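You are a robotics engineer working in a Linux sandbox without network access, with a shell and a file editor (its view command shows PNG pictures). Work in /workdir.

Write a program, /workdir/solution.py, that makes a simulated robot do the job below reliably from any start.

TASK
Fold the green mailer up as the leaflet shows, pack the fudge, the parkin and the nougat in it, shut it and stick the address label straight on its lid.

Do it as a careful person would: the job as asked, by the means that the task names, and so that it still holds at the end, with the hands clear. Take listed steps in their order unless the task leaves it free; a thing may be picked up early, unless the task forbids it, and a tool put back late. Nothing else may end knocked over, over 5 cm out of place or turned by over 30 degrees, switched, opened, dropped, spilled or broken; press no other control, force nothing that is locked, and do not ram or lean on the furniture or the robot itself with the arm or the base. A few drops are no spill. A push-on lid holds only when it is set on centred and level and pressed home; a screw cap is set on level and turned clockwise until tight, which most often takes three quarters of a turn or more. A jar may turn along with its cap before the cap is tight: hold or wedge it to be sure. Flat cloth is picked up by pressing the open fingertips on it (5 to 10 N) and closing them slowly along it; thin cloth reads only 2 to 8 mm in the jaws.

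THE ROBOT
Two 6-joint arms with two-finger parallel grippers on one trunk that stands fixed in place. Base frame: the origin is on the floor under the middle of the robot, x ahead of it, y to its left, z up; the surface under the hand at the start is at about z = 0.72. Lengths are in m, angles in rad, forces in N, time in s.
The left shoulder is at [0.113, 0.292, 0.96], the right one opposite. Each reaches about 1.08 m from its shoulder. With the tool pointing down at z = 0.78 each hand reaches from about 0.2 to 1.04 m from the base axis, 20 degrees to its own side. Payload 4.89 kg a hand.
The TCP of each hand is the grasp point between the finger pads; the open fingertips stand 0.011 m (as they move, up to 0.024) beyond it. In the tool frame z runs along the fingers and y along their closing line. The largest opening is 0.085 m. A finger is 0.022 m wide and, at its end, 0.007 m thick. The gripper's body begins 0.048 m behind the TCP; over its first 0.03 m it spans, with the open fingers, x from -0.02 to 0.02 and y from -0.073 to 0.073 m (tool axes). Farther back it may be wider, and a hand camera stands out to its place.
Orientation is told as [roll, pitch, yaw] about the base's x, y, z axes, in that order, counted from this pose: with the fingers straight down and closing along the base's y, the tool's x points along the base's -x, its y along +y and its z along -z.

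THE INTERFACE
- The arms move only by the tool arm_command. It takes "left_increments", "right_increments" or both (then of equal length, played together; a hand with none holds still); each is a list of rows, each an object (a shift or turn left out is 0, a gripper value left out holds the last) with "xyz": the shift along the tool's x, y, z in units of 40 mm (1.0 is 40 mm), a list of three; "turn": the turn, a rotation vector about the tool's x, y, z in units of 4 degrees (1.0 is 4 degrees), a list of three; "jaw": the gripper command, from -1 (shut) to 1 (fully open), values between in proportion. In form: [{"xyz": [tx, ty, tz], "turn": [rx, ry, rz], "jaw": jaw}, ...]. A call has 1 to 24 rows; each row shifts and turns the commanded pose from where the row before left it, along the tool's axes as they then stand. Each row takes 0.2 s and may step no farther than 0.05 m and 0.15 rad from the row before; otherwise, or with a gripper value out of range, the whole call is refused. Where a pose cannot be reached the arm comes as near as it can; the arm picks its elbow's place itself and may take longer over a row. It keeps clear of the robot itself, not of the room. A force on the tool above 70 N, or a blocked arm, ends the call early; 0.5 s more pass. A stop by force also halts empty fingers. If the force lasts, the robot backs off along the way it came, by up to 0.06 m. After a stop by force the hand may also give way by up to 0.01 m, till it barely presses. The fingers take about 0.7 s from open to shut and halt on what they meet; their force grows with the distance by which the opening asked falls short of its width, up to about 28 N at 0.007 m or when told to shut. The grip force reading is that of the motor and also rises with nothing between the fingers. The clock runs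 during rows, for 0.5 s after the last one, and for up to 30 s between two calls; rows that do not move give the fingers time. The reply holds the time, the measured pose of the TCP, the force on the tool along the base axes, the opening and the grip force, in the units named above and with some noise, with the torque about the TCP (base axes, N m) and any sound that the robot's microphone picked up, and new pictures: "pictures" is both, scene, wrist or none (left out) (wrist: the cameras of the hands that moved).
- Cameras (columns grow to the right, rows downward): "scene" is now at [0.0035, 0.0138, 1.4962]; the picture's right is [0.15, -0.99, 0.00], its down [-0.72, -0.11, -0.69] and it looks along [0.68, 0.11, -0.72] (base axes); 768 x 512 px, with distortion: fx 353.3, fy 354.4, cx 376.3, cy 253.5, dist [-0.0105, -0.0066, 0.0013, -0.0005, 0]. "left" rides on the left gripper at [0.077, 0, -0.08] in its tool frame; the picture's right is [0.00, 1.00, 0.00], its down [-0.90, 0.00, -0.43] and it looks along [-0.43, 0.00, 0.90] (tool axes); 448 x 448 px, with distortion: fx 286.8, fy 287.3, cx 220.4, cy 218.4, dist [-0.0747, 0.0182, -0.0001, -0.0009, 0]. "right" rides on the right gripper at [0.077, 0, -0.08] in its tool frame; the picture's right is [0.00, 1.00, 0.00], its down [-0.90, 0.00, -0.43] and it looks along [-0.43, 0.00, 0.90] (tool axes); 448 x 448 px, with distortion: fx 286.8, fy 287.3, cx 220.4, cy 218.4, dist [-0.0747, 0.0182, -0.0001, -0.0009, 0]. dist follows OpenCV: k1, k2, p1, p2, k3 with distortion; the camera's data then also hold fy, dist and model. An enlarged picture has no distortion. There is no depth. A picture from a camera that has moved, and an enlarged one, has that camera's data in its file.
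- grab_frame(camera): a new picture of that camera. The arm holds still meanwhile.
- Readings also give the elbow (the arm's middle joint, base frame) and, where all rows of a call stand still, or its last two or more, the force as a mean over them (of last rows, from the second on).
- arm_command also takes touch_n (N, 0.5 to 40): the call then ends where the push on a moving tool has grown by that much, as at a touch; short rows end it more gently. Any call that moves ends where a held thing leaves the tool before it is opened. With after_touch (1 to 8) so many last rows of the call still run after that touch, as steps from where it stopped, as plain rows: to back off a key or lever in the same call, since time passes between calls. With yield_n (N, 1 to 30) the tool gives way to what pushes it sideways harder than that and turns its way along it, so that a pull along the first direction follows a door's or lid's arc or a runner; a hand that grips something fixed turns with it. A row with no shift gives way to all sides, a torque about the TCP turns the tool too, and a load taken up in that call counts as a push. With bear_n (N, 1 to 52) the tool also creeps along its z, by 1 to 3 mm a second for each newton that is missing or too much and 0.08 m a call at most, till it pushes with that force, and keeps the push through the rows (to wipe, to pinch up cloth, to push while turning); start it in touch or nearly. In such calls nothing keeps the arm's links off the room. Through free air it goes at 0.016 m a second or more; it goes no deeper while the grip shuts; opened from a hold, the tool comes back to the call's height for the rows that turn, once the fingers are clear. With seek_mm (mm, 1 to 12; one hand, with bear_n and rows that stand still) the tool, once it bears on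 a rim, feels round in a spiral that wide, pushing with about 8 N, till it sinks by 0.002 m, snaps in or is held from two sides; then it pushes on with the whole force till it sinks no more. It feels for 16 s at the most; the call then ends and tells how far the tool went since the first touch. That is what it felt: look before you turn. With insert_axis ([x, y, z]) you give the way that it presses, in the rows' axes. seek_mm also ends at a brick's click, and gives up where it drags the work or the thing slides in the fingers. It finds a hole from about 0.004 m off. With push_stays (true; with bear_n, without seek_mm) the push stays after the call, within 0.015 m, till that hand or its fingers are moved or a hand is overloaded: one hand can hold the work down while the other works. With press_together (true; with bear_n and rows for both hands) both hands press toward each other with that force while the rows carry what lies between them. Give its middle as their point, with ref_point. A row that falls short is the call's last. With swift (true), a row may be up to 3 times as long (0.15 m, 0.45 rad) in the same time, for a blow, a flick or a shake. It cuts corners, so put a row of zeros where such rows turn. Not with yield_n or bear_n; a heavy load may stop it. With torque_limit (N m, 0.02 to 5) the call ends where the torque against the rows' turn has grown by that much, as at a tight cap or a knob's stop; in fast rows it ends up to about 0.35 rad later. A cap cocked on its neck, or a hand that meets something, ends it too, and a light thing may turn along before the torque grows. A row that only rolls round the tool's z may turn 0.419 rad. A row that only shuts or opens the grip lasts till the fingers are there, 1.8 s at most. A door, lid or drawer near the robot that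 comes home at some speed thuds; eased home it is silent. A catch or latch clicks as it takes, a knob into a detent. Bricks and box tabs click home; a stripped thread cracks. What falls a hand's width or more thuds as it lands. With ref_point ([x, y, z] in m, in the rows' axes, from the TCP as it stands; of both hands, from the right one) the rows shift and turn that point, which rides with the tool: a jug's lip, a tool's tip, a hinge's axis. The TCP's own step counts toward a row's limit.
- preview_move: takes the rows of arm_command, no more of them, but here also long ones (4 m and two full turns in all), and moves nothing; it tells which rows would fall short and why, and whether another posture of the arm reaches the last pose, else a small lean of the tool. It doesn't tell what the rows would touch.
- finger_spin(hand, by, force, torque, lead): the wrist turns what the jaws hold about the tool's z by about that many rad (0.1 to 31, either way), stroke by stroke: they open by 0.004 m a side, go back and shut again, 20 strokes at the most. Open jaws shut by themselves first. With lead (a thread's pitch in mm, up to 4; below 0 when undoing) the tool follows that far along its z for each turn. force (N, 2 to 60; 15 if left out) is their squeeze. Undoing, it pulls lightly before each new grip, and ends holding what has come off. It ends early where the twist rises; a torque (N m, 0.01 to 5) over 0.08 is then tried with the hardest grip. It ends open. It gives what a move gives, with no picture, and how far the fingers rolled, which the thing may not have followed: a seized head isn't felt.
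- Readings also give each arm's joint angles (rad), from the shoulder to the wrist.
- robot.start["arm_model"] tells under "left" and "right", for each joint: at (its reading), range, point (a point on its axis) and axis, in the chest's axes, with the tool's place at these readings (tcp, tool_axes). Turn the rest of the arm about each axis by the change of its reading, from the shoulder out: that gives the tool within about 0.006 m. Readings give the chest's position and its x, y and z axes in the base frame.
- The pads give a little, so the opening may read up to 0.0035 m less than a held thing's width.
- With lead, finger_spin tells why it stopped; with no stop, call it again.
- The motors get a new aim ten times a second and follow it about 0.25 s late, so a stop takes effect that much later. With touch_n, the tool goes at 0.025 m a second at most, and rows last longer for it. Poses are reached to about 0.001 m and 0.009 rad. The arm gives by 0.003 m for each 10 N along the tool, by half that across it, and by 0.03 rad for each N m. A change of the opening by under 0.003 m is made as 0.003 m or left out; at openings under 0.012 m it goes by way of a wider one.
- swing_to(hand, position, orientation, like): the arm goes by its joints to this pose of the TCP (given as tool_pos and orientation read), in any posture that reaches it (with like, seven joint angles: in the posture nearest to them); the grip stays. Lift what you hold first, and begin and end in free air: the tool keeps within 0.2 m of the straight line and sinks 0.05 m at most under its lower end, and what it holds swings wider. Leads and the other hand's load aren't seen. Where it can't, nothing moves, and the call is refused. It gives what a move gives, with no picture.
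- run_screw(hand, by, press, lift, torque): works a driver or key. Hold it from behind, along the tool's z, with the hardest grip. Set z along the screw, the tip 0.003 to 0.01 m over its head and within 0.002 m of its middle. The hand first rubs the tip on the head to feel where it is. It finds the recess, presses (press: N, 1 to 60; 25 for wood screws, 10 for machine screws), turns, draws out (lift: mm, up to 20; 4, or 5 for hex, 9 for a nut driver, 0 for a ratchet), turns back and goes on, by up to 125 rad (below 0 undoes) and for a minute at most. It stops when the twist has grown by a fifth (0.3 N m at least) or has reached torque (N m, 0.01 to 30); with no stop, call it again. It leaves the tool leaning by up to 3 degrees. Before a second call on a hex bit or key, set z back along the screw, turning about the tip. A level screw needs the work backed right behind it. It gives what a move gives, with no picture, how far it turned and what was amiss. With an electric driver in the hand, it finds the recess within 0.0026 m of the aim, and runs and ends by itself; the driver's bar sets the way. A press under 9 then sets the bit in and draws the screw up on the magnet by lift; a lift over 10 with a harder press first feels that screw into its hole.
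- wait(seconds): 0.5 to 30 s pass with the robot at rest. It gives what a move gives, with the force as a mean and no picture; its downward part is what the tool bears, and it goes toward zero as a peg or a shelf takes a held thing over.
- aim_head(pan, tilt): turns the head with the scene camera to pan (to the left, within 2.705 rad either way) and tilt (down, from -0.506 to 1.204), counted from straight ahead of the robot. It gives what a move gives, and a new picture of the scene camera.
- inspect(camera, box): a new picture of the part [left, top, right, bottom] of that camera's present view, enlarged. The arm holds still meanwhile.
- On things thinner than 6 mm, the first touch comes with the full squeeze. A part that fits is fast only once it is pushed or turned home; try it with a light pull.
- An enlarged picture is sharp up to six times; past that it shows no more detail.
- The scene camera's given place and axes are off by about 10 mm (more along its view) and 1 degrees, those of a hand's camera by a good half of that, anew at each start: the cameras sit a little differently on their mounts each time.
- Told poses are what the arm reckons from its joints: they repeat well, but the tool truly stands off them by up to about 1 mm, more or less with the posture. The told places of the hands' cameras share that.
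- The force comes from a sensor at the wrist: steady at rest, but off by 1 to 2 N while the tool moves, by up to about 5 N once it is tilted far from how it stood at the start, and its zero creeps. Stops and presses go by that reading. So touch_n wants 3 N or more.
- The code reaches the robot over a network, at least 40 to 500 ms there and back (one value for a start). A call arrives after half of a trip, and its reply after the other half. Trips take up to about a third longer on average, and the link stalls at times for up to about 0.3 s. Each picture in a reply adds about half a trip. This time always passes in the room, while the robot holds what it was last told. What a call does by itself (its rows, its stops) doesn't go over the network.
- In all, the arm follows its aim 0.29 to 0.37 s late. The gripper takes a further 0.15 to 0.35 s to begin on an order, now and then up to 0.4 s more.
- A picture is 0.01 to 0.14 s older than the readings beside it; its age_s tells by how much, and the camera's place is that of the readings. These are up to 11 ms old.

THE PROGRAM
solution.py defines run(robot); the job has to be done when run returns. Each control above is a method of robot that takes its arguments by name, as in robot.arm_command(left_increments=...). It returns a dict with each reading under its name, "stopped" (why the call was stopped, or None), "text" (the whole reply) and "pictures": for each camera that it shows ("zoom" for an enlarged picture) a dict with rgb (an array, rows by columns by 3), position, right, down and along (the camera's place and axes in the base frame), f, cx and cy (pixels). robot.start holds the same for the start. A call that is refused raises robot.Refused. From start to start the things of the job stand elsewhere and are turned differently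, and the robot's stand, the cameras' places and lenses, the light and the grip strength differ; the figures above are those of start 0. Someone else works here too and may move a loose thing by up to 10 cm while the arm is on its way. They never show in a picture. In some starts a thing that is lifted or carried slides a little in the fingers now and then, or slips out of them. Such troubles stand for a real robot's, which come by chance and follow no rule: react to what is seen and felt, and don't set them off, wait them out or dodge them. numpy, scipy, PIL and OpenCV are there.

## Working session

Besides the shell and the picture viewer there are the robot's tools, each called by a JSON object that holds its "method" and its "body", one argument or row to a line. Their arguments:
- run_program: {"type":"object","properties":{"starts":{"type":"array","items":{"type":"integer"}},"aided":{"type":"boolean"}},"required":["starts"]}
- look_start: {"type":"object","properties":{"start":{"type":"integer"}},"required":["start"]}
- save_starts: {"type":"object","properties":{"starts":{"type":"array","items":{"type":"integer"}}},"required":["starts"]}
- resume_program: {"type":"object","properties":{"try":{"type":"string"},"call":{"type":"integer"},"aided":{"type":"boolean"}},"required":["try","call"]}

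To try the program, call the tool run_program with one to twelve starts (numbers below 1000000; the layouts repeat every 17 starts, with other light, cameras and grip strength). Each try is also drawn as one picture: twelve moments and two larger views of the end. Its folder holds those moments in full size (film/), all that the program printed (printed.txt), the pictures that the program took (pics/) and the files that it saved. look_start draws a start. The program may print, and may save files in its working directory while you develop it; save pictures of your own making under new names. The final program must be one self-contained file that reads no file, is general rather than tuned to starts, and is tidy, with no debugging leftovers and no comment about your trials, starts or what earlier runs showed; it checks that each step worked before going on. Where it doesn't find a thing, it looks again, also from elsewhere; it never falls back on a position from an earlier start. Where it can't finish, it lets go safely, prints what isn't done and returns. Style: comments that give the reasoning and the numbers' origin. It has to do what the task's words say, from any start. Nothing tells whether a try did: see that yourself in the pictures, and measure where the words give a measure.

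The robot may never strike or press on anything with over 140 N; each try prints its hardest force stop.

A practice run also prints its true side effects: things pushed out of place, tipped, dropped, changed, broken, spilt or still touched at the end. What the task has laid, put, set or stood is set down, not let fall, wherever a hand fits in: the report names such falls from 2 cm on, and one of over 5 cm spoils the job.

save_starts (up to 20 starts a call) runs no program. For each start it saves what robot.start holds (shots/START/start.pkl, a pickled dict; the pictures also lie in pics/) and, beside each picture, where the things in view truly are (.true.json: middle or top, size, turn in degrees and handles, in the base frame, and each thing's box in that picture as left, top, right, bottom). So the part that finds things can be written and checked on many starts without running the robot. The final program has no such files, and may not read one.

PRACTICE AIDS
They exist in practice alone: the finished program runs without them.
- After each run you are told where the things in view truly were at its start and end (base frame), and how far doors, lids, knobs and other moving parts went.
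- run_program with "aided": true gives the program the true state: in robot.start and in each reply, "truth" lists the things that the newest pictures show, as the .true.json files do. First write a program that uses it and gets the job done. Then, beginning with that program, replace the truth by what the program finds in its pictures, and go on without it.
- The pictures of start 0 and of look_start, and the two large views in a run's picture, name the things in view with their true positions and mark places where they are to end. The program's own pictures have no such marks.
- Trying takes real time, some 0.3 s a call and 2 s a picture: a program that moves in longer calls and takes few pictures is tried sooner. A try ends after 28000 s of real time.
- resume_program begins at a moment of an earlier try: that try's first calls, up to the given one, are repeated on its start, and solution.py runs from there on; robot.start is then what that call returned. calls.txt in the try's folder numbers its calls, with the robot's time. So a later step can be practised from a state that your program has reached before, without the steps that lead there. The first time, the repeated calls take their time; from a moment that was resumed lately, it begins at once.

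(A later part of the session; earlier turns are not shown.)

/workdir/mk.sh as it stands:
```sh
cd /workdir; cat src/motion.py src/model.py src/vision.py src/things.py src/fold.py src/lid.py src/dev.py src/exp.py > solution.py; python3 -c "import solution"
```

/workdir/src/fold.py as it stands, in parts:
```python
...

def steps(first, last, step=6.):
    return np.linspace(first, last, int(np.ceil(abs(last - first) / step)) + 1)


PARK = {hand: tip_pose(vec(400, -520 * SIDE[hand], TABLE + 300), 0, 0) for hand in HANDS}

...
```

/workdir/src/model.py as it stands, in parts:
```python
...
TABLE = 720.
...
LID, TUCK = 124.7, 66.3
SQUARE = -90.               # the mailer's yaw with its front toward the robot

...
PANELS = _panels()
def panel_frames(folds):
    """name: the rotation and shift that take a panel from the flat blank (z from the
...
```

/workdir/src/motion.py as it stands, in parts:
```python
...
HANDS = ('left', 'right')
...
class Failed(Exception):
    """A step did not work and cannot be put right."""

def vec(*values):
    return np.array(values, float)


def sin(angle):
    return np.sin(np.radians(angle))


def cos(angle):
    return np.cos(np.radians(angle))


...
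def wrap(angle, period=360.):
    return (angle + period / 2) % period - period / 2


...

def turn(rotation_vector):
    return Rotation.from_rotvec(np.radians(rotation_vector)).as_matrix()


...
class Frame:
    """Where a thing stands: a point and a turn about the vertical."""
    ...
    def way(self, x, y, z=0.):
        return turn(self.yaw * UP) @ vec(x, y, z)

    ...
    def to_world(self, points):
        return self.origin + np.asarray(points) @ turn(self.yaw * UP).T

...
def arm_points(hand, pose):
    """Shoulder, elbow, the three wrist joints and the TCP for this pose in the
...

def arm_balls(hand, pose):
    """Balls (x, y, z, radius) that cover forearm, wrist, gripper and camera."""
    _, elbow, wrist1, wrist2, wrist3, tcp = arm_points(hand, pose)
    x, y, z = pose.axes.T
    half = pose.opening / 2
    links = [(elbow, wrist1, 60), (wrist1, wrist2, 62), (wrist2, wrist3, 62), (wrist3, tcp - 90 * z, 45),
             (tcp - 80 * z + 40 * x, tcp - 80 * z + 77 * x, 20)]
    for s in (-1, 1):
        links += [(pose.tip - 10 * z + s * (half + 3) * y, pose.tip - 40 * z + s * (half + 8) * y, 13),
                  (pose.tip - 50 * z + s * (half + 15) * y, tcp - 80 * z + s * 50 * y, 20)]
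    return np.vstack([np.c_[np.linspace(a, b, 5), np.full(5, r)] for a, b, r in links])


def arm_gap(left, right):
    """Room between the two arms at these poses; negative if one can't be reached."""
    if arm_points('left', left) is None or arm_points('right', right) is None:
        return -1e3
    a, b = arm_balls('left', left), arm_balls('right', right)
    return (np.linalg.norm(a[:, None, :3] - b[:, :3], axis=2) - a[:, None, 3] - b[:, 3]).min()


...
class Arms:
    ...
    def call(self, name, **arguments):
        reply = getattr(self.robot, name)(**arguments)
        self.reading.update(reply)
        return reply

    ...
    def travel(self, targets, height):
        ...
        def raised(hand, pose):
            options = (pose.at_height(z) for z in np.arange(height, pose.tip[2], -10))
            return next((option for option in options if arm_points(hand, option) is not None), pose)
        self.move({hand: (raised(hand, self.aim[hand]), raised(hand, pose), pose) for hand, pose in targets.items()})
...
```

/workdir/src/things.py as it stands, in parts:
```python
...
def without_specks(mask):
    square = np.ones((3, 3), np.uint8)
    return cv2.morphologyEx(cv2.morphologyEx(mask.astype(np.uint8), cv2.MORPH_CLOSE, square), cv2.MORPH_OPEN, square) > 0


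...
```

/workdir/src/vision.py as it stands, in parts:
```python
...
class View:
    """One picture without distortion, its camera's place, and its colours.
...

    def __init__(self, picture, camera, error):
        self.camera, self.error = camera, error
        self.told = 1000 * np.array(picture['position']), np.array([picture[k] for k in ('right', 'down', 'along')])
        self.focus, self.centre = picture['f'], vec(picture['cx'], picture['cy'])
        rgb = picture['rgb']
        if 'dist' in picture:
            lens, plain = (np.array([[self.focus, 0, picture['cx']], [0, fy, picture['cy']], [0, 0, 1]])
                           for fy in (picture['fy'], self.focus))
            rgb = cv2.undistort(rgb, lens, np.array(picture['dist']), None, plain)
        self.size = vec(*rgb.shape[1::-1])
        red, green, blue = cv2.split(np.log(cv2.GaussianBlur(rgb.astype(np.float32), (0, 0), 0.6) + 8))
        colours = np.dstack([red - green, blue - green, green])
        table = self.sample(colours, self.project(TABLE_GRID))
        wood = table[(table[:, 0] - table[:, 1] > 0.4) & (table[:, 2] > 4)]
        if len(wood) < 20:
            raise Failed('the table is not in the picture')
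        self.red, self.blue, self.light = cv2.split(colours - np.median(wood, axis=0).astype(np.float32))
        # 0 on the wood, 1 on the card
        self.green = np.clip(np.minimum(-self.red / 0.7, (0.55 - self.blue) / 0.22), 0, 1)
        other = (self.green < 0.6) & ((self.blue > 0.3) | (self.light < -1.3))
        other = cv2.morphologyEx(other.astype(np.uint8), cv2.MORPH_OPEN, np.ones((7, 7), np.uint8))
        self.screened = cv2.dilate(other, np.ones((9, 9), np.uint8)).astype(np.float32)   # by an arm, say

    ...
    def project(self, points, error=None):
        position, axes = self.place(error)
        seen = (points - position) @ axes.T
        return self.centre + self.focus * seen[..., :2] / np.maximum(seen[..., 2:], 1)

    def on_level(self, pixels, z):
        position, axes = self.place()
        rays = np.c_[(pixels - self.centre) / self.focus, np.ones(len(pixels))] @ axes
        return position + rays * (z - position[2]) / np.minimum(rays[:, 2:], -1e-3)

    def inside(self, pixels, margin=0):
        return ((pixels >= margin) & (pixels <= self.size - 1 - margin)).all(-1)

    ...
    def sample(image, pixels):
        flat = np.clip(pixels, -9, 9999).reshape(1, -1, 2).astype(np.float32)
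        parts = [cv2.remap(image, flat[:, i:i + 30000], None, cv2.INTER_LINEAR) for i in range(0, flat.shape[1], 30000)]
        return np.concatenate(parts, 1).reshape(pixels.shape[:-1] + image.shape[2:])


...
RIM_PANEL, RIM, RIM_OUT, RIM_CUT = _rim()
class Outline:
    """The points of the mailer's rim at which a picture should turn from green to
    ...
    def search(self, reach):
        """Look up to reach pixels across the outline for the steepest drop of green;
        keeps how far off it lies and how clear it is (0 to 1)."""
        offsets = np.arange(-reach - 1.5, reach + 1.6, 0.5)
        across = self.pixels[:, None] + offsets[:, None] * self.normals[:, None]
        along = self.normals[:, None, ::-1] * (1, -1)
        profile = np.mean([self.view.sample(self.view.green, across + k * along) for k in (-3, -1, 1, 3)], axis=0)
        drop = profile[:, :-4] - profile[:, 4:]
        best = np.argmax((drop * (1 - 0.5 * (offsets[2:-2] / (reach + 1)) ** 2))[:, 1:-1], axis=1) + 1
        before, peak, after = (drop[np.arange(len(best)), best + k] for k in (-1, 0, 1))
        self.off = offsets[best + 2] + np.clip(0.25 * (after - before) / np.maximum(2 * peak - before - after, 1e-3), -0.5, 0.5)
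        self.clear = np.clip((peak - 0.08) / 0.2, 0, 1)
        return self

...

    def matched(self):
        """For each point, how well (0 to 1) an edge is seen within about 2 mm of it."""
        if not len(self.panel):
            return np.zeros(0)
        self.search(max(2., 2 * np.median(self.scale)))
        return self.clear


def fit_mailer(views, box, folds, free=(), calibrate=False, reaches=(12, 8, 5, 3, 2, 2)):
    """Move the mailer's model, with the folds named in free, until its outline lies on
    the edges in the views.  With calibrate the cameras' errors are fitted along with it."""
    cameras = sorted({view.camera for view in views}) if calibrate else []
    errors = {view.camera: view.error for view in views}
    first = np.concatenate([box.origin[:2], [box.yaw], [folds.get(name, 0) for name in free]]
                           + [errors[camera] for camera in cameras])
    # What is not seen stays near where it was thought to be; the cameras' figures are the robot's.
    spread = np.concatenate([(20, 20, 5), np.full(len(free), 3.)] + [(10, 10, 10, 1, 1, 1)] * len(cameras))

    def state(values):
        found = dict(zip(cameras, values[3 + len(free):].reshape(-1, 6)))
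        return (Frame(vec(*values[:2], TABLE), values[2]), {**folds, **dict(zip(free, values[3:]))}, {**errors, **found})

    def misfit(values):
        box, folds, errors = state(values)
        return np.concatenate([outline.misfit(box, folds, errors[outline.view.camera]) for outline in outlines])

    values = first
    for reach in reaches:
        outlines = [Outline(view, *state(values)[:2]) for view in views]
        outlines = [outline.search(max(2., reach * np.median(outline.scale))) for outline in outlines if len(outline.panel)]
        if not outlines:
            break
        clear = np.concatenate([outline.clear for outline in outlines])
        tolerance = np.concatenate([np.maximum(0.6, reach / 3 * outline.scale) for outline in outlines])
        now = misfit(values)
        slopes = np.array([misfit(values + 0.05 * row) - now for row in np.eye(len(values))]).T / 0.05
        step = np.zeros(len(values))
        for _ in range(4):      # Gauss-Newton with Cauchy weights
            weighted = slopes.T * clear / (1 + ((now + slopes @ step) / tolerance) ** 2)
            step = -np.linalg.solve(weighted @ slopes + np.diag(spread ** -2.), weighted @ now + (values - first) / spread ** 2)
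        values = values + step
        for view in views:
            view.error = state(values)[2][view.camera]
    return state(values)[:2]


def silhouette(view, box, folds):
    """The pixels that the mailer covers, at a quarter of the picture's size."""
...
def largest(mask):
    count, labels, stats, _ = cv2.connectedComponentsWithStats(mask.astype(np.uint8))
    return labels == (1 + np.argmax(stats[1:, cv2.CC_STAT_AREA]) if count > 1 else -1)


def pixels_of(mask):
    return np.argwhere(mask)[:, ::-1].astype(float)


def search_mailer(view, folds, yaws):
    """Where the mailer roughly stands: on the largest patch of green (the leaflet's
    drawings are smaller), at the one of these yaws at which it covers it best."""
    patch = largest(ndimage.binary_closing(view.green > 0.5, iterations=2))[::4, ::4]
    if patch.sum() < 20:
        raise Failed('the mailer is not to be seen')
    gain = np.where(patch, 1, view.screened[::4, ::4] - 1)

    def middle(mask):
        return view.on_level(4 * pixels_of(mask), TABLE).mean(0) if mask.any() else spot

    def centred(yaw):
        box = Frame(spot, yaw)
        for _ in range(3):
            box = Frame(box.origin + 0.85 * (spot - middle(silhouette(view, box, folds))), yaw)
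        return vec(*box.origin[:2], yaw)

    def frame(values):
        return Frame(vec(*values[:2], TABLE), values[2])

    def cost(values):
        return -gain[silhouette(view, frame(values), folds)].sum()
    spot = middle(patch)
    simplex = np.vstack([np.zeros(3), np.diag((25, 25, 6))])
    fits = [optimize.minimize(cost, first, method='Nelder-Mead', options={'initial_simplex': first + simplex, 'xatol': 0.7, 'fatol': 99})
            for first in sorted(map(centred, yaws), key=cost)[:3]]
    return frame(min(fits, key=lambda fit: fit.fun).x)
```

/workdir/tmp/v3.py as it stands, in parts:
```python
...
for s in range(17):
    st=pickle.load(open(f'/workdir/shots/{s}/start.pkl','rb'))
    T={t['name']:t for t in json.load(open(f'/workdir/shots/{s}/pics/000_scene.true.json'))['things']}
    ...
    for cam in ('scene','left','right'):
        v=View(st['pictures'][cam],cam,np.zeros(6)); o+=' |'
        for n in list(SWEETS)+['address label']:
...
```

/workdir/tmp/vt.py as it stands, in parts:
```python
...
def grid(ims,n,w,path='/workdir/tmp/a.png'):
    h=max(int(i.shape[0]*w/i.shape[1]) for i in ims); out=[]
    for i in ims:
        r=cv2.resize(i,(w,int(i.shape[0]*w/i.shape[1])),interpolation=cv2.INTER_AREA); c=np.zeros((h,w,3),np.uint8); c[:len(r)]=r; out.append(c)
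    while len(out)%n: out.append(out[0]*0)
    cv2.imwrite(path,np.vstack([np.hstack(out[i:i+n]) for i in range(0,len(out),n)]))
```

```bash
cd /workdir; df -h . | tail -1; du -sh runs; mkdir -p old; cp -r src old/src_ctx3; python3 - <<'E'
s=open('src/vision.py').read()
s=s.replace('''def fit_mailer(views, box, folds, free=(), calibrate=False, reaches=(12, 8, 5, 3, 2, 2)):
    """Move the mailer's model, with the folds named in free, until its outline lies on
    the edges in the views.  With calibrate the cameras' errors are fitted along with it."""
    cameras = sorted({view.camera for view in views}) if calibrate else []
''','''def fit_mailer(views, box, folds, free=(), reaches=(12, 8, 5, 3, 2, 2), apart=None):
    """Move the mailer's model, with the folds named in free, until its outline lies on
    the edges in the views; they are sought within each of the reaches (mm) in turn.
    With apart, where each view alone puts the mailer, the cameras' errors are fitted too."""
    cameras = sorted({view.camera for view in views}) if apart else []
''')
s=s.replace('''    first = np.concatenate([box.origin[:2], [box.yaw], [folds.get(name, 0) for name in free]]
                           + [errors[camera] for camera in cameras])
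''','''    first = np.concatenate([box.origin[:2], [box.yaw], [folds.get(name, 0) for name in free], np.zeros(6 * len(cameras))])
''')
s=s.replace('''        outlines = [Outline(view, *state(values)[:2]) for view in views]
        outlines = [outline.search(max(2., reach * np.median(outline.scale))) for outline in outlines if len(outline.panel)]
        if not outlines:
            break
        clear = np.concatenate([outline.clear for outline in outlines])
        tolerance = np.concatenate([np.maximum(0.6, reach / 3 * outline.scale) for outline in outlines])
''','''        box, folds, _ = state(values)
        outlines = [Outline(view, own, folds) for view, own in zip(views, apart or [box] * len(views))]
        outlines = [outline.search(reach) for outline in outlines if len(outline.panel)]
        if not outlines:
            break
        clear = np.concatenate([outline.clear for outline in outlines])
        tolerance = np.concatenate([np.maximum(0.6, (30 if apart else reach / 3) * outline.scale) for outline in outlines])
''')
s=s.replace('''        values = values + step
''','''        values, apart = values + step, None
''')
s=s.replace('''        """Look up to reach pixels across the outline for the steepest drop of green;
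        keeps how far off it lies and how clear it is (0 to 1)."""
''','''        """Look up to reach mm across the outline for the steepest drop of green;
        keeps how many pixels off it lies and how clear it is (0 to 1)."""
        reach = max(2., reach * np.median(self.scale))
''')
s=s.replace('''    def matched(self):
        """For each point, how well (0 to 1) an edge is seen within about 2 mm of it."""
        if not len(self.panel):
            return np.zeros(0)
        self.search(max(2., 2 * np.median(self.scale)))
        return self.clear
''','''    def matched(self, reach=2.):
        """For each point, how well (0 to 1) an edge is seen within reach of it."""
        if not len(self.panel):
            return np.zeros(0)
        self.search(reach)
        return self.clear * (abs(self.off) < np.maximum(1.9, reach * self.scale))

    def agreement(self, *panels):
        """The part of the outline, or of these panels' outline, that the picture bears out."""
        chosen = np.isin(self.panel, [list(PANELS).index(name) for name in panels or PANELS])
        return self.matched()[chosen].sum() / max(chosen.sum(), 8 if panels else 30)
''')
a=s.index('def search_mailer')
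s=s[:a]+'''def best_fold(view, box, folds, name):
    """The angle of this crease at which most edges are seen and fewest are missed."""
    def score(angle):
        return (Outline(view, box, {**folds, name: angle}).matched(3) - 0.5).sum()
    return max([folds[name], *range(0, 115, 3)], key=score)


def cover_mailer(view, folds, guesses):
    """Of the places near these guesses, that where the mailer's silhouette covers most
    green and least of the table."""
    gain = np.where(view.green > 0.5, 1, view.screened - 1)[::4, ::4]

    def frame(values):
        return Frame(vec(*values[:2], TABLE), values[2])

    def cost(values):
        return -gain[silhouette(view, frame(values), folds)].sum()
    simplex = np.vstack([np.zeros(3), np.diag((25, 25, 6))])
    fits = [optimize.minimize(cost, first, method='Nelder-Mead', options={'initial_simplex': first + simplex, 'xatol': 0.7, 'fatol': 99})
            for first in sorted((vec(*box.origin[:2], box.yaw) for box in guesses), key=cost)[:3]]
    return frame(min(fits, key=lambda fit: fit.fun).x)


def search_mailer(view, folds):
    """Where the mailer roughly stands: on the largest patch of green (the leaflet's
    drawings are smaller), turned so that it covers it best.  None if there is no green."""
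    patch = largest(ndimage.binary_closing(view.green > 0.5, iterations=2))[::4, ::4]
    if patch.sum() < 20:
        return None

    def middle(mask):
        return view.on_level(4 * pixels_of(mask), TABLE).mean(0) if mask.any() else spot

    def centred(yaw):
        box = Frame(spot, yaw)
        for _ in range(3):
            box = Frame(box.origin + 0.85 * (spot - middle(silhouette(view, box, folds))), yaw)
        return box
    spot = middle(patch)
    return cover_mailer(view, folds, [centred(yaw) for yaw in range(-180, 180, 10)])
'''
s=s.replace('''    def __init__(self, picture, camera, error):''','''    def __init__(self, picture, camera, error, wood=None):''')
s=s.replace('''        wood = table[(table[:, 0] - table[:, 1] > 0.4) & (table[:, 2] > 4)]
        if len(wood) < 20:
            raise Failed('the table is not in the picture')
        self.red, self.blue, self.light = cv2.split(colours - np.median(wood, axis=0).astype(np.float32))
''','''        table = table[(table[:, 0] - table[:, 1] > 0.4) & (table[:, 0] > 0.1) & (table[:, 2] > 4)]
        self.wood = np.median(table, axis=0) if len(table) > 60 or wood is None else wood
        self.red, self.blue, self.light = cv2.split(colours - self.wood)
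''')
open('src/vision.py','w').write(s)

s=open('src/model.py').read()
s+='''

def mailer_points(folds):
    """The corners of all panels."""
    return np.vstack([PANELS[name][1] @ rotation.T + shift for name, (rotation, shift) in panel_frames(folds).items()])
'''
s=s.replace('''SQUARE = -90. ''','''MIDDLE = vec(0, 60, 0)      # of the smallest circle round the blank
SQUARE = -90. ''')
open('src/model.py','w').write(s)

s=open('src/motion.py').read()
s=s.replace('''def vec(*values):''','''class Missed(Exception):
    """Something was not where it was thought to be; look and try again."""


def vec(*values):''')
s=s.replace('''def arm_balls(hand, pose):''','''def reaches(hand, *poses):
    return all(arm_points(hand, pose) is not None for pose in poses)


def arm_balls(hand, pose):''')
s=s.replace("if arm_points('left', left) is None or arm_points('right', right) is None:","if not (reaches('left', left) and reaches('right', right)):")
s=s.replace("if arm_points(hand, option) is not None), pose)","if reaches(hand, option)), pose)")
s=s.replace('''def turn(rotation_vector):''','''def steps(first, last, step=6.):
    return np.linspace(first, last, int(np.ceil(abs(last - first) / step)) + 1)


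def turn(rotation_vector):''')
open('src/motion.py','w').write(s)
E
cat >> src/things.py <<'E'


class Room:
    """The table from above in cells of 5 mm: how far each is from the nearest thing."""
    X, Y = np.meshgrid(np.arange(100, 1300, 5.), np.arange(-900, 900, 5.), indexing='ij')

    def __init__(self, view):
        pixels = view.project(np.dstack([self.X, self.Y, np.full_like(self.X, TABLE)]))
        red, blue, light, green = (view.sample(image, pixels) for image in (view.red, view.blue, view.light, view.green))
        wood = view.inside(pixels) & (abs(red + 0.2 * blue) < 0.11) & (blue < 0.27) & (light > -1.2) & (green < 0.5)
        flat = ~without_specks(~wood & (green < 0.5))
        self.front = self.X[np.argmax(flat[:, abs(self.Y[0]) < 250].mean(1) > 0.8), 0]    # the table's near edge
        # The mailer may overhang the near edge, but not as far as the robot's trunk.
        self.to_things = 5 * ndimage.distance_transform_edt((flat | (self.X < self.front + 20)) & (self.X > 180))
        self.to_anything = 5 * ndimage.distance_transform_edt(~without_specks(~wood))

    def at(self, points, distances=None):
        cells = np.round((points[..., :2] - (self.X[0, 0], self.Y[0, 0])) / 5).astype(int)
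        row, column = np.moveaxis(np.clip(cells, 0, np.array(self.X.shape) - 1), -1, 0)
        return (self.to_things if distances is None else distances)[row, column]

    def round_blank(self, places):
        """The room round the flat blank with its MIDDLE at these (x, y, yaw)."""
        x, y = (RIM[RIM_CUT][::4] - MIDDLE).T[:2]
        px, py, yaw = (places[..., k, None] for k in range(3))
        return self.at(np.stack([px + cos(yaw) * x - sin(yaw) * y, py + sin(yaw) * x + cos(yaw) * y], -1)).min(-1)

    def ways(self, start, goal):
        """Ways to slide the blank from one frame to another, best first, each with the
        room it leaves.  A way has one stop and shares the turn among its legs."""
        first, change = vec(*start.at(*MIDDLE)[:2], start.yaw), wrap(goal.yaw - start.yaw)
        knots = np.array([
            [first, (x, y, start.yaw + before * total), (x, y, start.yaw + after * total), (*goal.at(*MIDDLE)[:2], start.yaw + total)]
            for x in np.arange(max(400, self.front + 130), 740, 40) for y in range(-200, 300, 40)
            for before, after in ((0, 0), (0, 0.5), (0, 1), (0.25, 0.75), (0.5, 0.5), (0.5, 1), (1, 1))
            for total in (change, change - np.copysign(360, change)) if abs(total) < 230])
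        places = knots[:, :-1, None] + np.linspace(0, 1, 21)[1:, None] * np.diff(knots, axis=1)[:, :, None]
        room = self.round_blank(places).reshape(len(knots), -1)
        length = np.linalg.norm(np.diff(knots, axis=1) * (1, 1, 3), axis=2).sum(1)
        # Near its start the blank has only the room that it was given.
        least = room[:, 4:].min(1)
        merit = np.minimum(least, 35) + 0.3 * np.minimum(room, 35).mean(1) + np.minimum(room.min(1), 10) - length / 100
        for best in np.argsort(-merit):
            yield least[best], [Frame(Frame(vec(x, y, TABLE), yaw).at(*-MIDDLE), yaw)
                                for x, y, yaw in places[best, :, 1::2].reshape(-1, 3)]


class Eyes:
    """Takes pictures and keeps what is known of each camera."""

    def __init__(self, arms):
        self.arms = arms
        self.errors = {camera: np.zeros(6) for camera in ('scene', *HANDS)}
        self.woods = {}
        start = arms.reading['pictures']
        self.scene = self.view(start['scene'], 'scene')

    def view(self, picture, camera):
        view = View(picture, camera, self.errors[camera], self.woods.get(camera))
        self.woods[camera] = view.wood
        return view

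    def grab(self, camera):
        return self.view(self.arms.call('grab_frame', camera=camera)['pictures'][camera], camera)

    def zoom(self, points, margin=40.):
        """An enlarged picture of the scene camera that holds these points."""
        pixels = self.scene.project(np.vstack([points + margin * way for way in np.vstack([np.eye(3), -np.eye(3)])]))
        size = self.scene.size
        half = size * np.clip((np.ptp(pixels, axis=0) / size).max(), 0.17, 1) / 2
        middle = np.clip((pixels.min(0) + pixels.max(0)) / 2, half, size - half)
        box = [int(round(value)) for value in (*(middle - half), *(middle + half))]
        return self.view(self.arms.call('inspect', camera='scene', box=box)['pictures']['zoom'], 'scene')
E
cat > tmp/v4.py <<'E'
from vt import *
ims=[]
for s in range(17):
    st=pickle.load(open(f'/workdir/shots/{s}/start.pkl','rb'))
    v=View(st['pictures']['scene'],'scene',np.zeros(6)); b=search_mailer(v,{}); b,_=fit_mailer([v],b,{})
    t0=time.time(); r=Room(v); g=Frame(vec(480,130 if s in(6,16) else 0,720),-90); room,way=next(r.ways(b,g))
    print(s,r.front,room,round(time.time()-t0,2))
    im=np.dstack([np.clip(r.to_things*8,0,255),np.clip(r.to_things*8,0,255),np.clip(r.to_anything*8,0,255)]).astype(np.uint8)
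    for f in way[::3]+way[-1:]:
        for p in f.to_world(RIM[RIM_CUT][::2]): cv2.circle(im,(int((p[1]+900)/5),int((p[0]-100)/5)),0,(0,140,0))
    im=im[::-1,::-1].copy(); cv2.putText(im,str(s),(5,20),0,.6,(0,255,255),2); ims.append(im)
grid(ims,4,390)
E
python3 - <<'E'
s=open('/workdir/src/fold.py').read()
a=s.index('def steps(first'); b=s.index('PARK =')
open('/workdir/src/fold.py','w').write(s[:a]+s[b:])
E
sh mk.sh; cd tmp; python3 v4.py
```

```text
/dev/vda        252G  1.8G   80G   3% /
385M	runs
0 350.0 38.07886552931954 0.31
1 345.0 47.169905660283014 0.14
2 300.0 35.0 0.51
3 245.0 30.413812651491096 0.39
4 345.0 5.0 0.18
5 310.0 0.0 0.5
6 290.0 10.0 0.32
7 340.0 39.05124837953327 0.33
8 185.0 42.720018726587654 0.45
9 270.0 39.05124837953327 0.19
10 405.0 25.0 0.15
11 210.0 35.0 0.19
12 305.0 28.284271247461902 0.49
13 320.0 35.0 0.18
14 245.0 14.142135623730951 0.17
15 250.0 35.0 0.19
16 200.0 26.92582403567252 0.24
```

View /workdir/tmp/a.png

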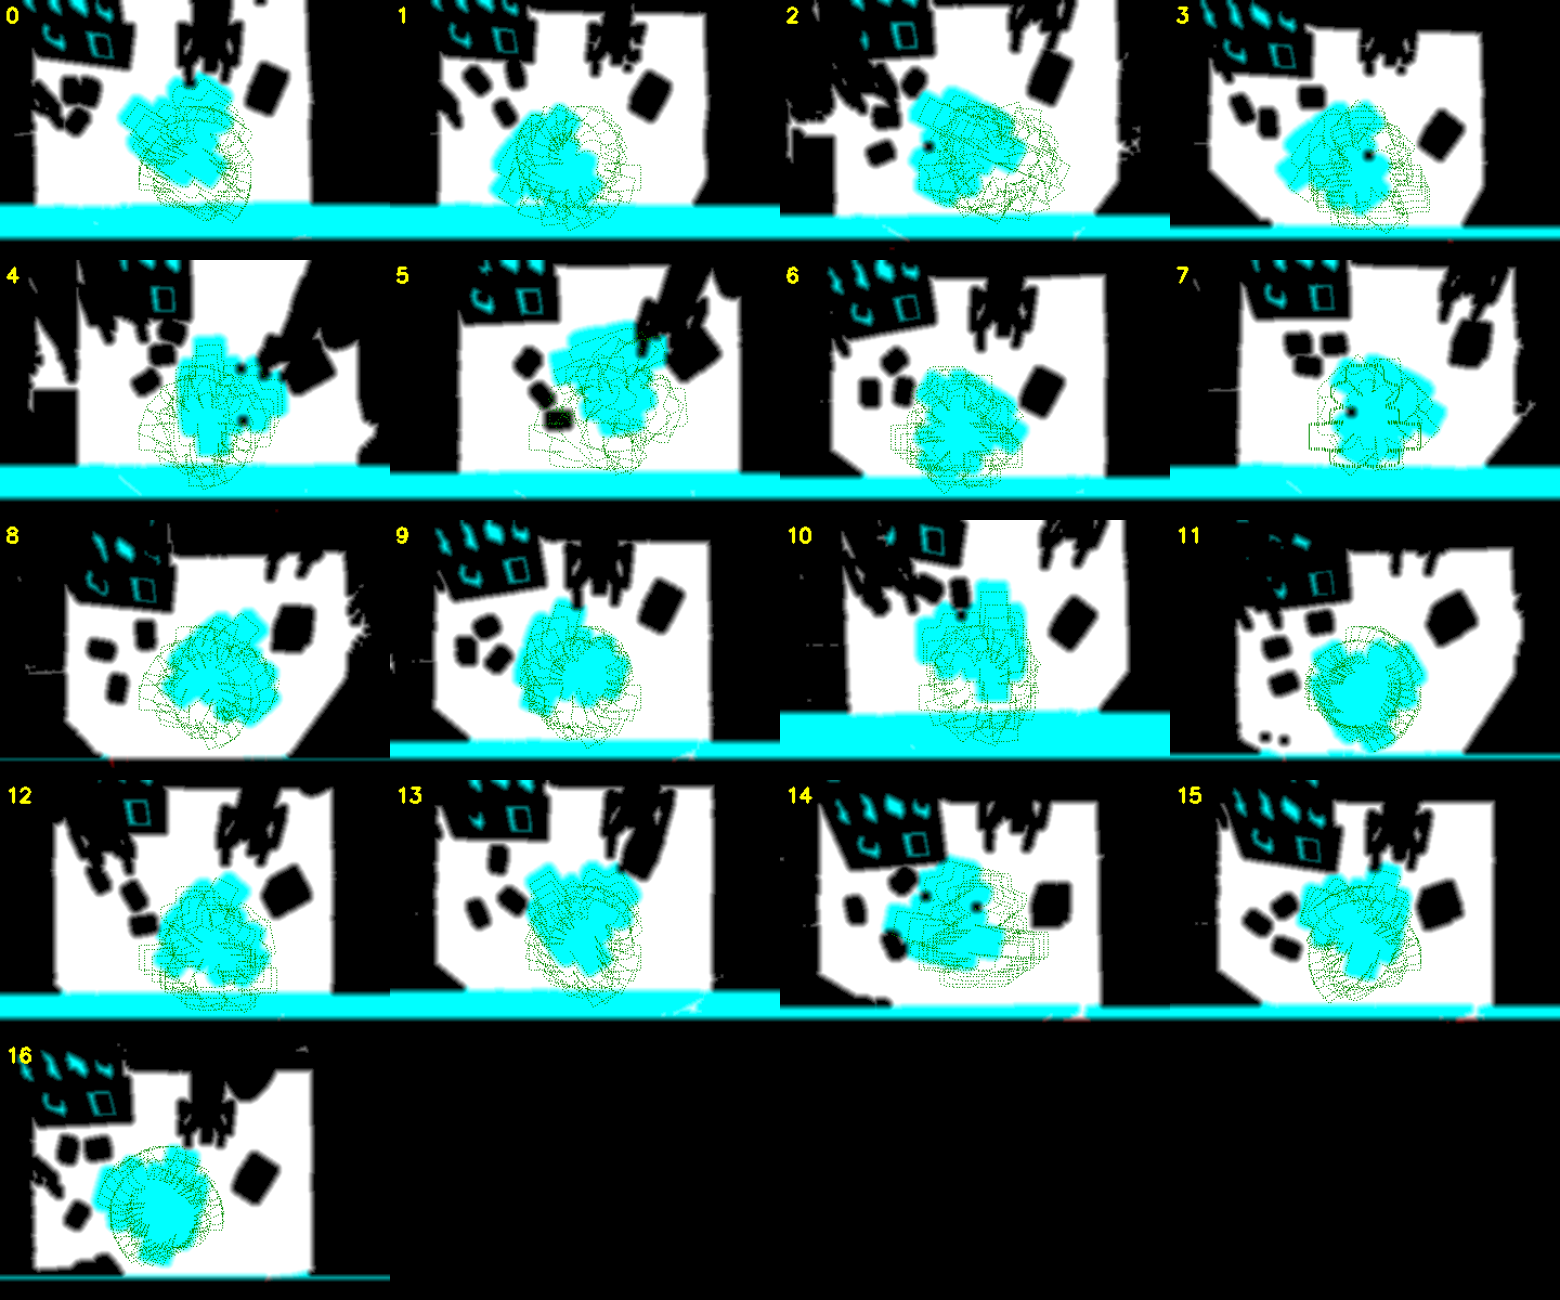

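```bash
cd /workdir && ls && cat src/motion.py
```

```text
last.sh
mk.sh
mont.py
old
pics
runs
shots
solution.py
src
start0
tmp
from dataclasses import dataclass, replace
from itertools import product

import cv2
import numpy as np
from scipy import ndimage, optimize
from scipy.spatial.transform import Rotation

# ---------------------------------------------------------------------------
# Small geometry.  Lengths are in mm and angles in degrees throughout; they are
# converted only where the robot is read or commanded.
# ---------------------------------------------------------------------------

HANDS = ('left', 'right')
OTHER = {'left': 'right', 'right': 'left'}
SIDE = {'left': -1, 'right': 1}     # sign of the mailer's x on that hand's side
UP = np.array([0., 0., 1.])
TOOL_DOWN = np.diag([-1., 1., -1.])  # tool axes at orientation [0, 0, 0]
OPEN = 85.                          # widest opening
FINGER = 7.                         # thickness of a fingertip


class Failed(Exception):
    """A step did not work and cannot be put right."""


class Missed(Exception):
    """Something was not where it was thought to be; look and try again."""


def vec(*values):
    return np.array(values, float)


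def sin(angle):
    return np.sin(np.radians(angle))


def cos(angle):
    return np.cos(np.radians(angle))


def heading(v):
    return np.degrees(np.arctan2(v[1], v[0]))


def wrap(angle, period=360.):
    return (angle + period / 2) % period - period / 2


def unit(v):
    return v / np.linalg.norm(v)


def steps(first, last, step=6.):
    return np.linspace(first, last, int(np.ceil(abs(last - first) / step)) + 1)


def turn(rotation_vector):
    return Rotation.from_rotvec(np.radians(rotation_vector)).as_matrix()


def level(angle):
    """Level unit vector with this heading."""
    return vec(cos(angle), sin(angle), 0)


def tip_depth(opening):
    """How far the fingertips stand beyond the TCP: they swing on 57 mm links,
    from 24 mm when shut to 11 mm when open."""
    return 24.2 - 53 * (1 - np.sqrt(1 - (opening / 114.3 - 0.08) ** 2))


@dataclass
class Frame:
    """Where a thing stands: a point and a turn about the vertical."""
    origin: np.ndarray
    yaw: float

    def way(self, x, y, z=0.):
        return turn(self.yaw * UP) @ vec(x, y, z)

    def at(self, x, y, z=0.):
        return self.origin + self.way(x, y, z)

    def to_world(self, points):
        return self.origin + np.asarray(points) @ turn(self.yaw * UP).T

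    def to_local(self, points):
        return (np.asarray(points) - self.origin) @ turn(self.yaw * UP)


@dataclass
class Pose:
    """A hand's pose.  The tool is first turned by yaw about the vertical, then
    leant by the level rotation vector lean.  Yaw is not wrapped, so that moving
    between two poses never takes the way through the wrist's end stop."""
    tcp: np.ndarray
    yaw: float
    lean: np.ndarray
    opening: float

    @property
    def axes(self):
        return turn(self.lean) @ turn(self.yaw * UP) @ TOOL_DOWN

    @property
    def tip(self):
        return self.tcp + self.axes[:, 2] * tip_depth(self.opening)

    def shifted(self, by):
        return replace(self, tcp=self.tcp + by)

    def at_height(self, z):
        return self.shifted((z - self.tip[2]) * UP)

    def jaws(self, opening):
        return replace(self, opening=opening)

    def toward(self, other, part):
        return Pose(self.tcp + part * (other.tcp - self.tcp), self.yaw + part * (other.yaw - self.yaw),
                    self.lean + part * (other.lean - self.lean), other.opening)


def tip_pose(tip, yaw, opening=0., lean=0., toward=0., corner=None):
    """Pose with the fingertips' middle at tip and the wrist leaning toward a
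    heading.  With corner, a direction, it is the tips' foremost edge in that
    direction that lies at tip (a finger is 22 mm wide)."""
    pose = Pose(tip, yaw, lean * level(toward + 90), opening)
    axes = pose.axes
    offset = vec(0, 0, tip_depth(opening))
    if corner is not None:
        along = corner @ axes[:, :2]
        offset[:2] = np.sign(along) * (abs(along) > 0.1) * (11, opening / 2 + FINGER)
    return pose.shifted(-axes @ offset)


# ---------------------------------------------------------------------------
# The arms
# ---------------------------------------------------------------------------

def arm_points(hand, pose):
    """Shoulder, elbow, the three wrist joints and the TCP for this pose in the
    arm's usual posture, or None if it is out of reach.  The link lengths are the
    distances between the joints of the robot's arm model."""
    mirror = vec(1, SIDE[hand], 1)      # work it out for the right arm
    pan_axis = vec(60, -420, 960)
    tcp, x, z = pose.tcp * mirror, pose.axes[:, 0] * mirror, pose.axes[:, 2] * mirror
    wrist3 = tcp - 242 * z
    out = wrist3 - pan_axis
    if np.hypot(*out[:2]) < 200:
        return None
    pan = heading(out) - np.degrees(np.arcsin(134 / np.hypot(*out[:2])))
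    ahead, across = level(pan), level(pan + 90)
    link = unit(np.cross(z, across))
    wrist2 = wrist3 - 100 * link
    wrist1 = wrist2 - 127 * across
    reach = vec((wrist1 - pan_axis) @ ahead, wrist1[2] - pan_axis[2])
    span = np.linalg.norm(reach)
    # 425 + 392 mm is the straight arm; the last joint stops at 175 degrees.
    if not 150 < span < 805 or x @ link > cos(12):
        return None
    rise = heading(reach) + np.degrees(np.arccos((span ** 2 + 425 ** 2 - 392 ** 2) / (850 * span)))
    elbow = pan_axis + 425 * (cos(rise) * ahead + sin(rise) * UP) + 7 * across
    return np.array([pan_axis + 138 * across, elbow, wrist1, wrist2, wrist3, tcp]) * mirror


def reaches(hand, *poses):
    return all(arm_points(hand, pose) is not None for pose in poses)


def arm_balls(hand, pose):
    """Balls (x, y, z, radius) that cover forearm, wrist, gripper and camera."""
    _, elbow, wrist1, wrist2, wrist3, tcp = arm_points(hand, pose)
    x, y, z = pose.axes.T
    half = pose.opening / 2
    links = [(elbow, wrist1, 60), (wrist1, wrist2, 62), (wrist2, wrist3, 62), (wrist3, tcp - 90 * z, 45),
             (tcp - 80 * z + 40 * x, tcp - 80 * z + 77 * x, 20)]
    for s in (-1, 1):
        links += [(pose.tip - 10 * z + s * (half + 3) * y, pose.tip - 40 * z + s * (half + 8) * y, 13),
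                  (pose.tip - 50 * z + s * (half + 15) * y, tcp - 80 * z + s * 50 * y, 20)]
    return np.vstack([np.c_[np.linspace(a, b, 5), np.full(5, r)] for a, b, r in links])


def arm_gap(left, right):
    """Room between the two arms at these poses; negative if one can't be reached."""
    if not (reaches('left', left) and reaches('right', right)):
        return -1e3
    a, b = arm_balls('left', left), arm_balls('right', right)
    return (np.linalg.norm(a[:, None, :3] - b[:, :3], axis=2) - a[:, None, 3] - b[:, 3]).min()


def wrist_yaw(hand, point, yaw, period=360.):
    """Of the yaws equal to this one, that nearest the middle of the wrist's range."""
    out = point[:2] * vec(1, SIDE[hand]) - (60, -420)
    middle = SIDE[hand] * (heading(out) - np.degrees(np.arcsin(134 / max(np.hypot(*out), 200))))
    return middle + wrap(yaw - middle, period)


class Arms:
    """Turns absolute poses into the robot's incremental rows."""

    def __init__(self, robot):
        self.robot = robot
        self.reading = dict(robot.start)
        self.aim = {hand: self.measured(hand) for hand in HANDS}    # the commanded poses
        self.pressing = set()

    def call(self, name, **arguments):
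        reply = getattr(self.robot, name)(**arguments)
        self.reading.update(reply)
        return reply

    def measured(self, hand):
        tcp = 1000 * np.array(self.reading[hand + '_tool_pos'])
        rotation = Rotation.from_euler('xyz', self.reading[hand + '_orientation']).as_matrix()
        back = rotation[:, 2]
        lean = np.degrees(np.arctan2(np.hypot(*back[:2]), back[2])) * level(heading(back) + 90)
        yaw = wrist_yaw(hand, tcp + 242 * back, heading(turn(-lean) @ rotation[:, 0]))
        return Pose(tcp, yaw, lean, float(np.clip(self.opening(hand), 0, OPEN)))

    def opening(self, hand):
        return 1000 * self.reading[hand + '_opening']

    def force(self, hand):
        return np.array(self.reading[hand + '_wrist_force'])

    def heard(self, sound):
        return sound in self.reading['text']

    def go(self, hand, *poses, **options):
        return self.move({hand: poses}, **options)

    def insist(self, hand, pose, **options):
        """Go on to the pose although card slides between the fingers, which the
        robot takes for a lost grip."""
        for _ in range(5):
            if not self.go(hand, pose, **options) or not self.heard('the held thing left'):
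                return

    def move(self, paths, step=45., swing=8., **options):
        """Lead each hand through its poses, in step with the other, in rows of at
        most step mm and swing degrees.  Returns whether the move was stopped."""
        rows = {hand: [self.aim[hand]] for hand in paths}
        for k in range(max(map(len, paths.values()))):
            legs = {hand: (rows[hand][-1], path[min(k, len(path) - 1)]) for hand, path in paths.items()}
            count = max(self._rows_needed(a, b, step, swing) for a, b in legs.values())
            for hand, (a, b) in legs.items():
                rows[hand] += [a.toward(b, (i + 1) / count) for i in range(count)]
        for first in range(0, max(map(len, rows.values())) - 1, 24):
            part = {hand: poses[first:first + 25] for hand, poses in rows.items()}
            if self._play(part, options):
                return True
        return False

    @staticmethod
    def _rows_needed(a, b, step, swing):
        marks = Rotation.from_matrix([a.toward(b, t).axes for t in np.linspace(0, 1, 9)])
        angle = 8 * np.degrees((marks[:-1].inv() * marks[1:]).magnitude().max())
        return max(1, int(np.ceil(max(np.linalg.norm(b.tcp - a.tcp) / step, angle / swing) - 1e-6)))

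    def _play(self, part, options):
        """One arm_command.  The robot keeps a hand's commanded pose from call to
        call, except that a hand without rows settles where it stands and a stop
        leaves the aim as far along the rows as the tool got."""
        increments = {}
        for hand, poses in part.items():
            increments[hand + '_increments'] = [
                {'xyz': ((b.tcp - a.tcp) @ a.axes / 40).tolist(),
                 'turn': (np.degrees(Rotation.from_matrix(a.axes.T @ b.axes).as_rotvec()) / 4).tolist(),
                 **({'jaw': 2 * b.opening / OPEN - 1} if b.opening != a.opening else {})}
                for a, b in zip(poses, poses[1:])]
        stopped = self.call('arm_command', **increments, **options)['stopped']
        self.pressing -= set(part)
        for hand in HANDS:
            now = self.measured(hand)
            if self.heard(hand + ' hand out of reach'):
                self.aim[hand], stopped = replace(now, opening=part[hand][-1].opening), True
            elif hand in part and self.heard('the commanded pose is now the measured one'):
                self.aim[hand] = now
            elif hand in part:
                self.aim[hand] = self._nearest(part[hand], now.tcp) if stopped else part[hand][-1]
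            elif hand not in self.pressing:
                self.aim[hand] = replace(now, opening=self.aim[hand].opening)
        if self.heard('the arm was blocked'):
            raise Failed('an arm was blocked')
        return bool(stopped)

    @staticmethod
    def _nearest(poses, point):
        options = []
        for a, b in zip(poses, poses[1:]):
            line = b.tcp - a.tcp
            options.append(a.toward(b, np.clip((point - a.tcp) @ line / (line @ line + 1e-9), 0, 1)))
        return min(options, key=lambda pose: np.linalg.norm(pose.tcp - point))

    def travel(self, targets, height):
        """Go to these poses by way of a safe height of the fingertips."""
        def raised(hand, pose):
            options = (pose.at_height(z) for z in np.arange(height, pose.tip[2], -10))
            return next((option for option in options if reaches(hand, option)), pose)
        self.move({hand: (raised(hand, self.aim[hand]), raised(hand, pose), pose) for hand, pose in targets.items()})

    def feel(self, hand, way, force=3., step=2.):
        """Move by way until something is touched; returns whether it was."""
        return self.go(hand, self.aim[hand].shifted(way), step=step, touch_n=force)

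    def jaws(self, hand, opening):
        self.go(hand, self.aim[hand].jaws(opening))

    def press(self, hand, force):
        """Come down on the work and go on pressing while the other hand works.
        The push is built up straight down (the arm gives 1 mm for 2 N), since a
        leaning tool that creeps along its fingers would shove the work aside."""
        if not self.feel(hand, -16 * UP):
            return False
        self.go(hand, self.aim[hand].shifted(-force / 2 * UP))
        along = -self.force(hand) @ self.aim[hand].axes[:, 2]
        self.go(hand, self.aim[hand], bear_n=float(np.clip(along, 1, 50)), push_stays=True)
        self.pressing.add(hand)
        return True

    def let_up(self, hand, by=20.):
        """End a press.  The commanded pose lies deep in the work by then; it is
        raised first, and taken from the readings again once the hand is free."""
        depth = max(0., (self.measured(hand).tcp - self.aim[hand].tcp)[2])
        self.go(hand, self.aim[hand].shifted((depth + by) * UP))
        self.aim[hand] = replace(self.measured(hand), opening=self.aim[hand].opening)
```

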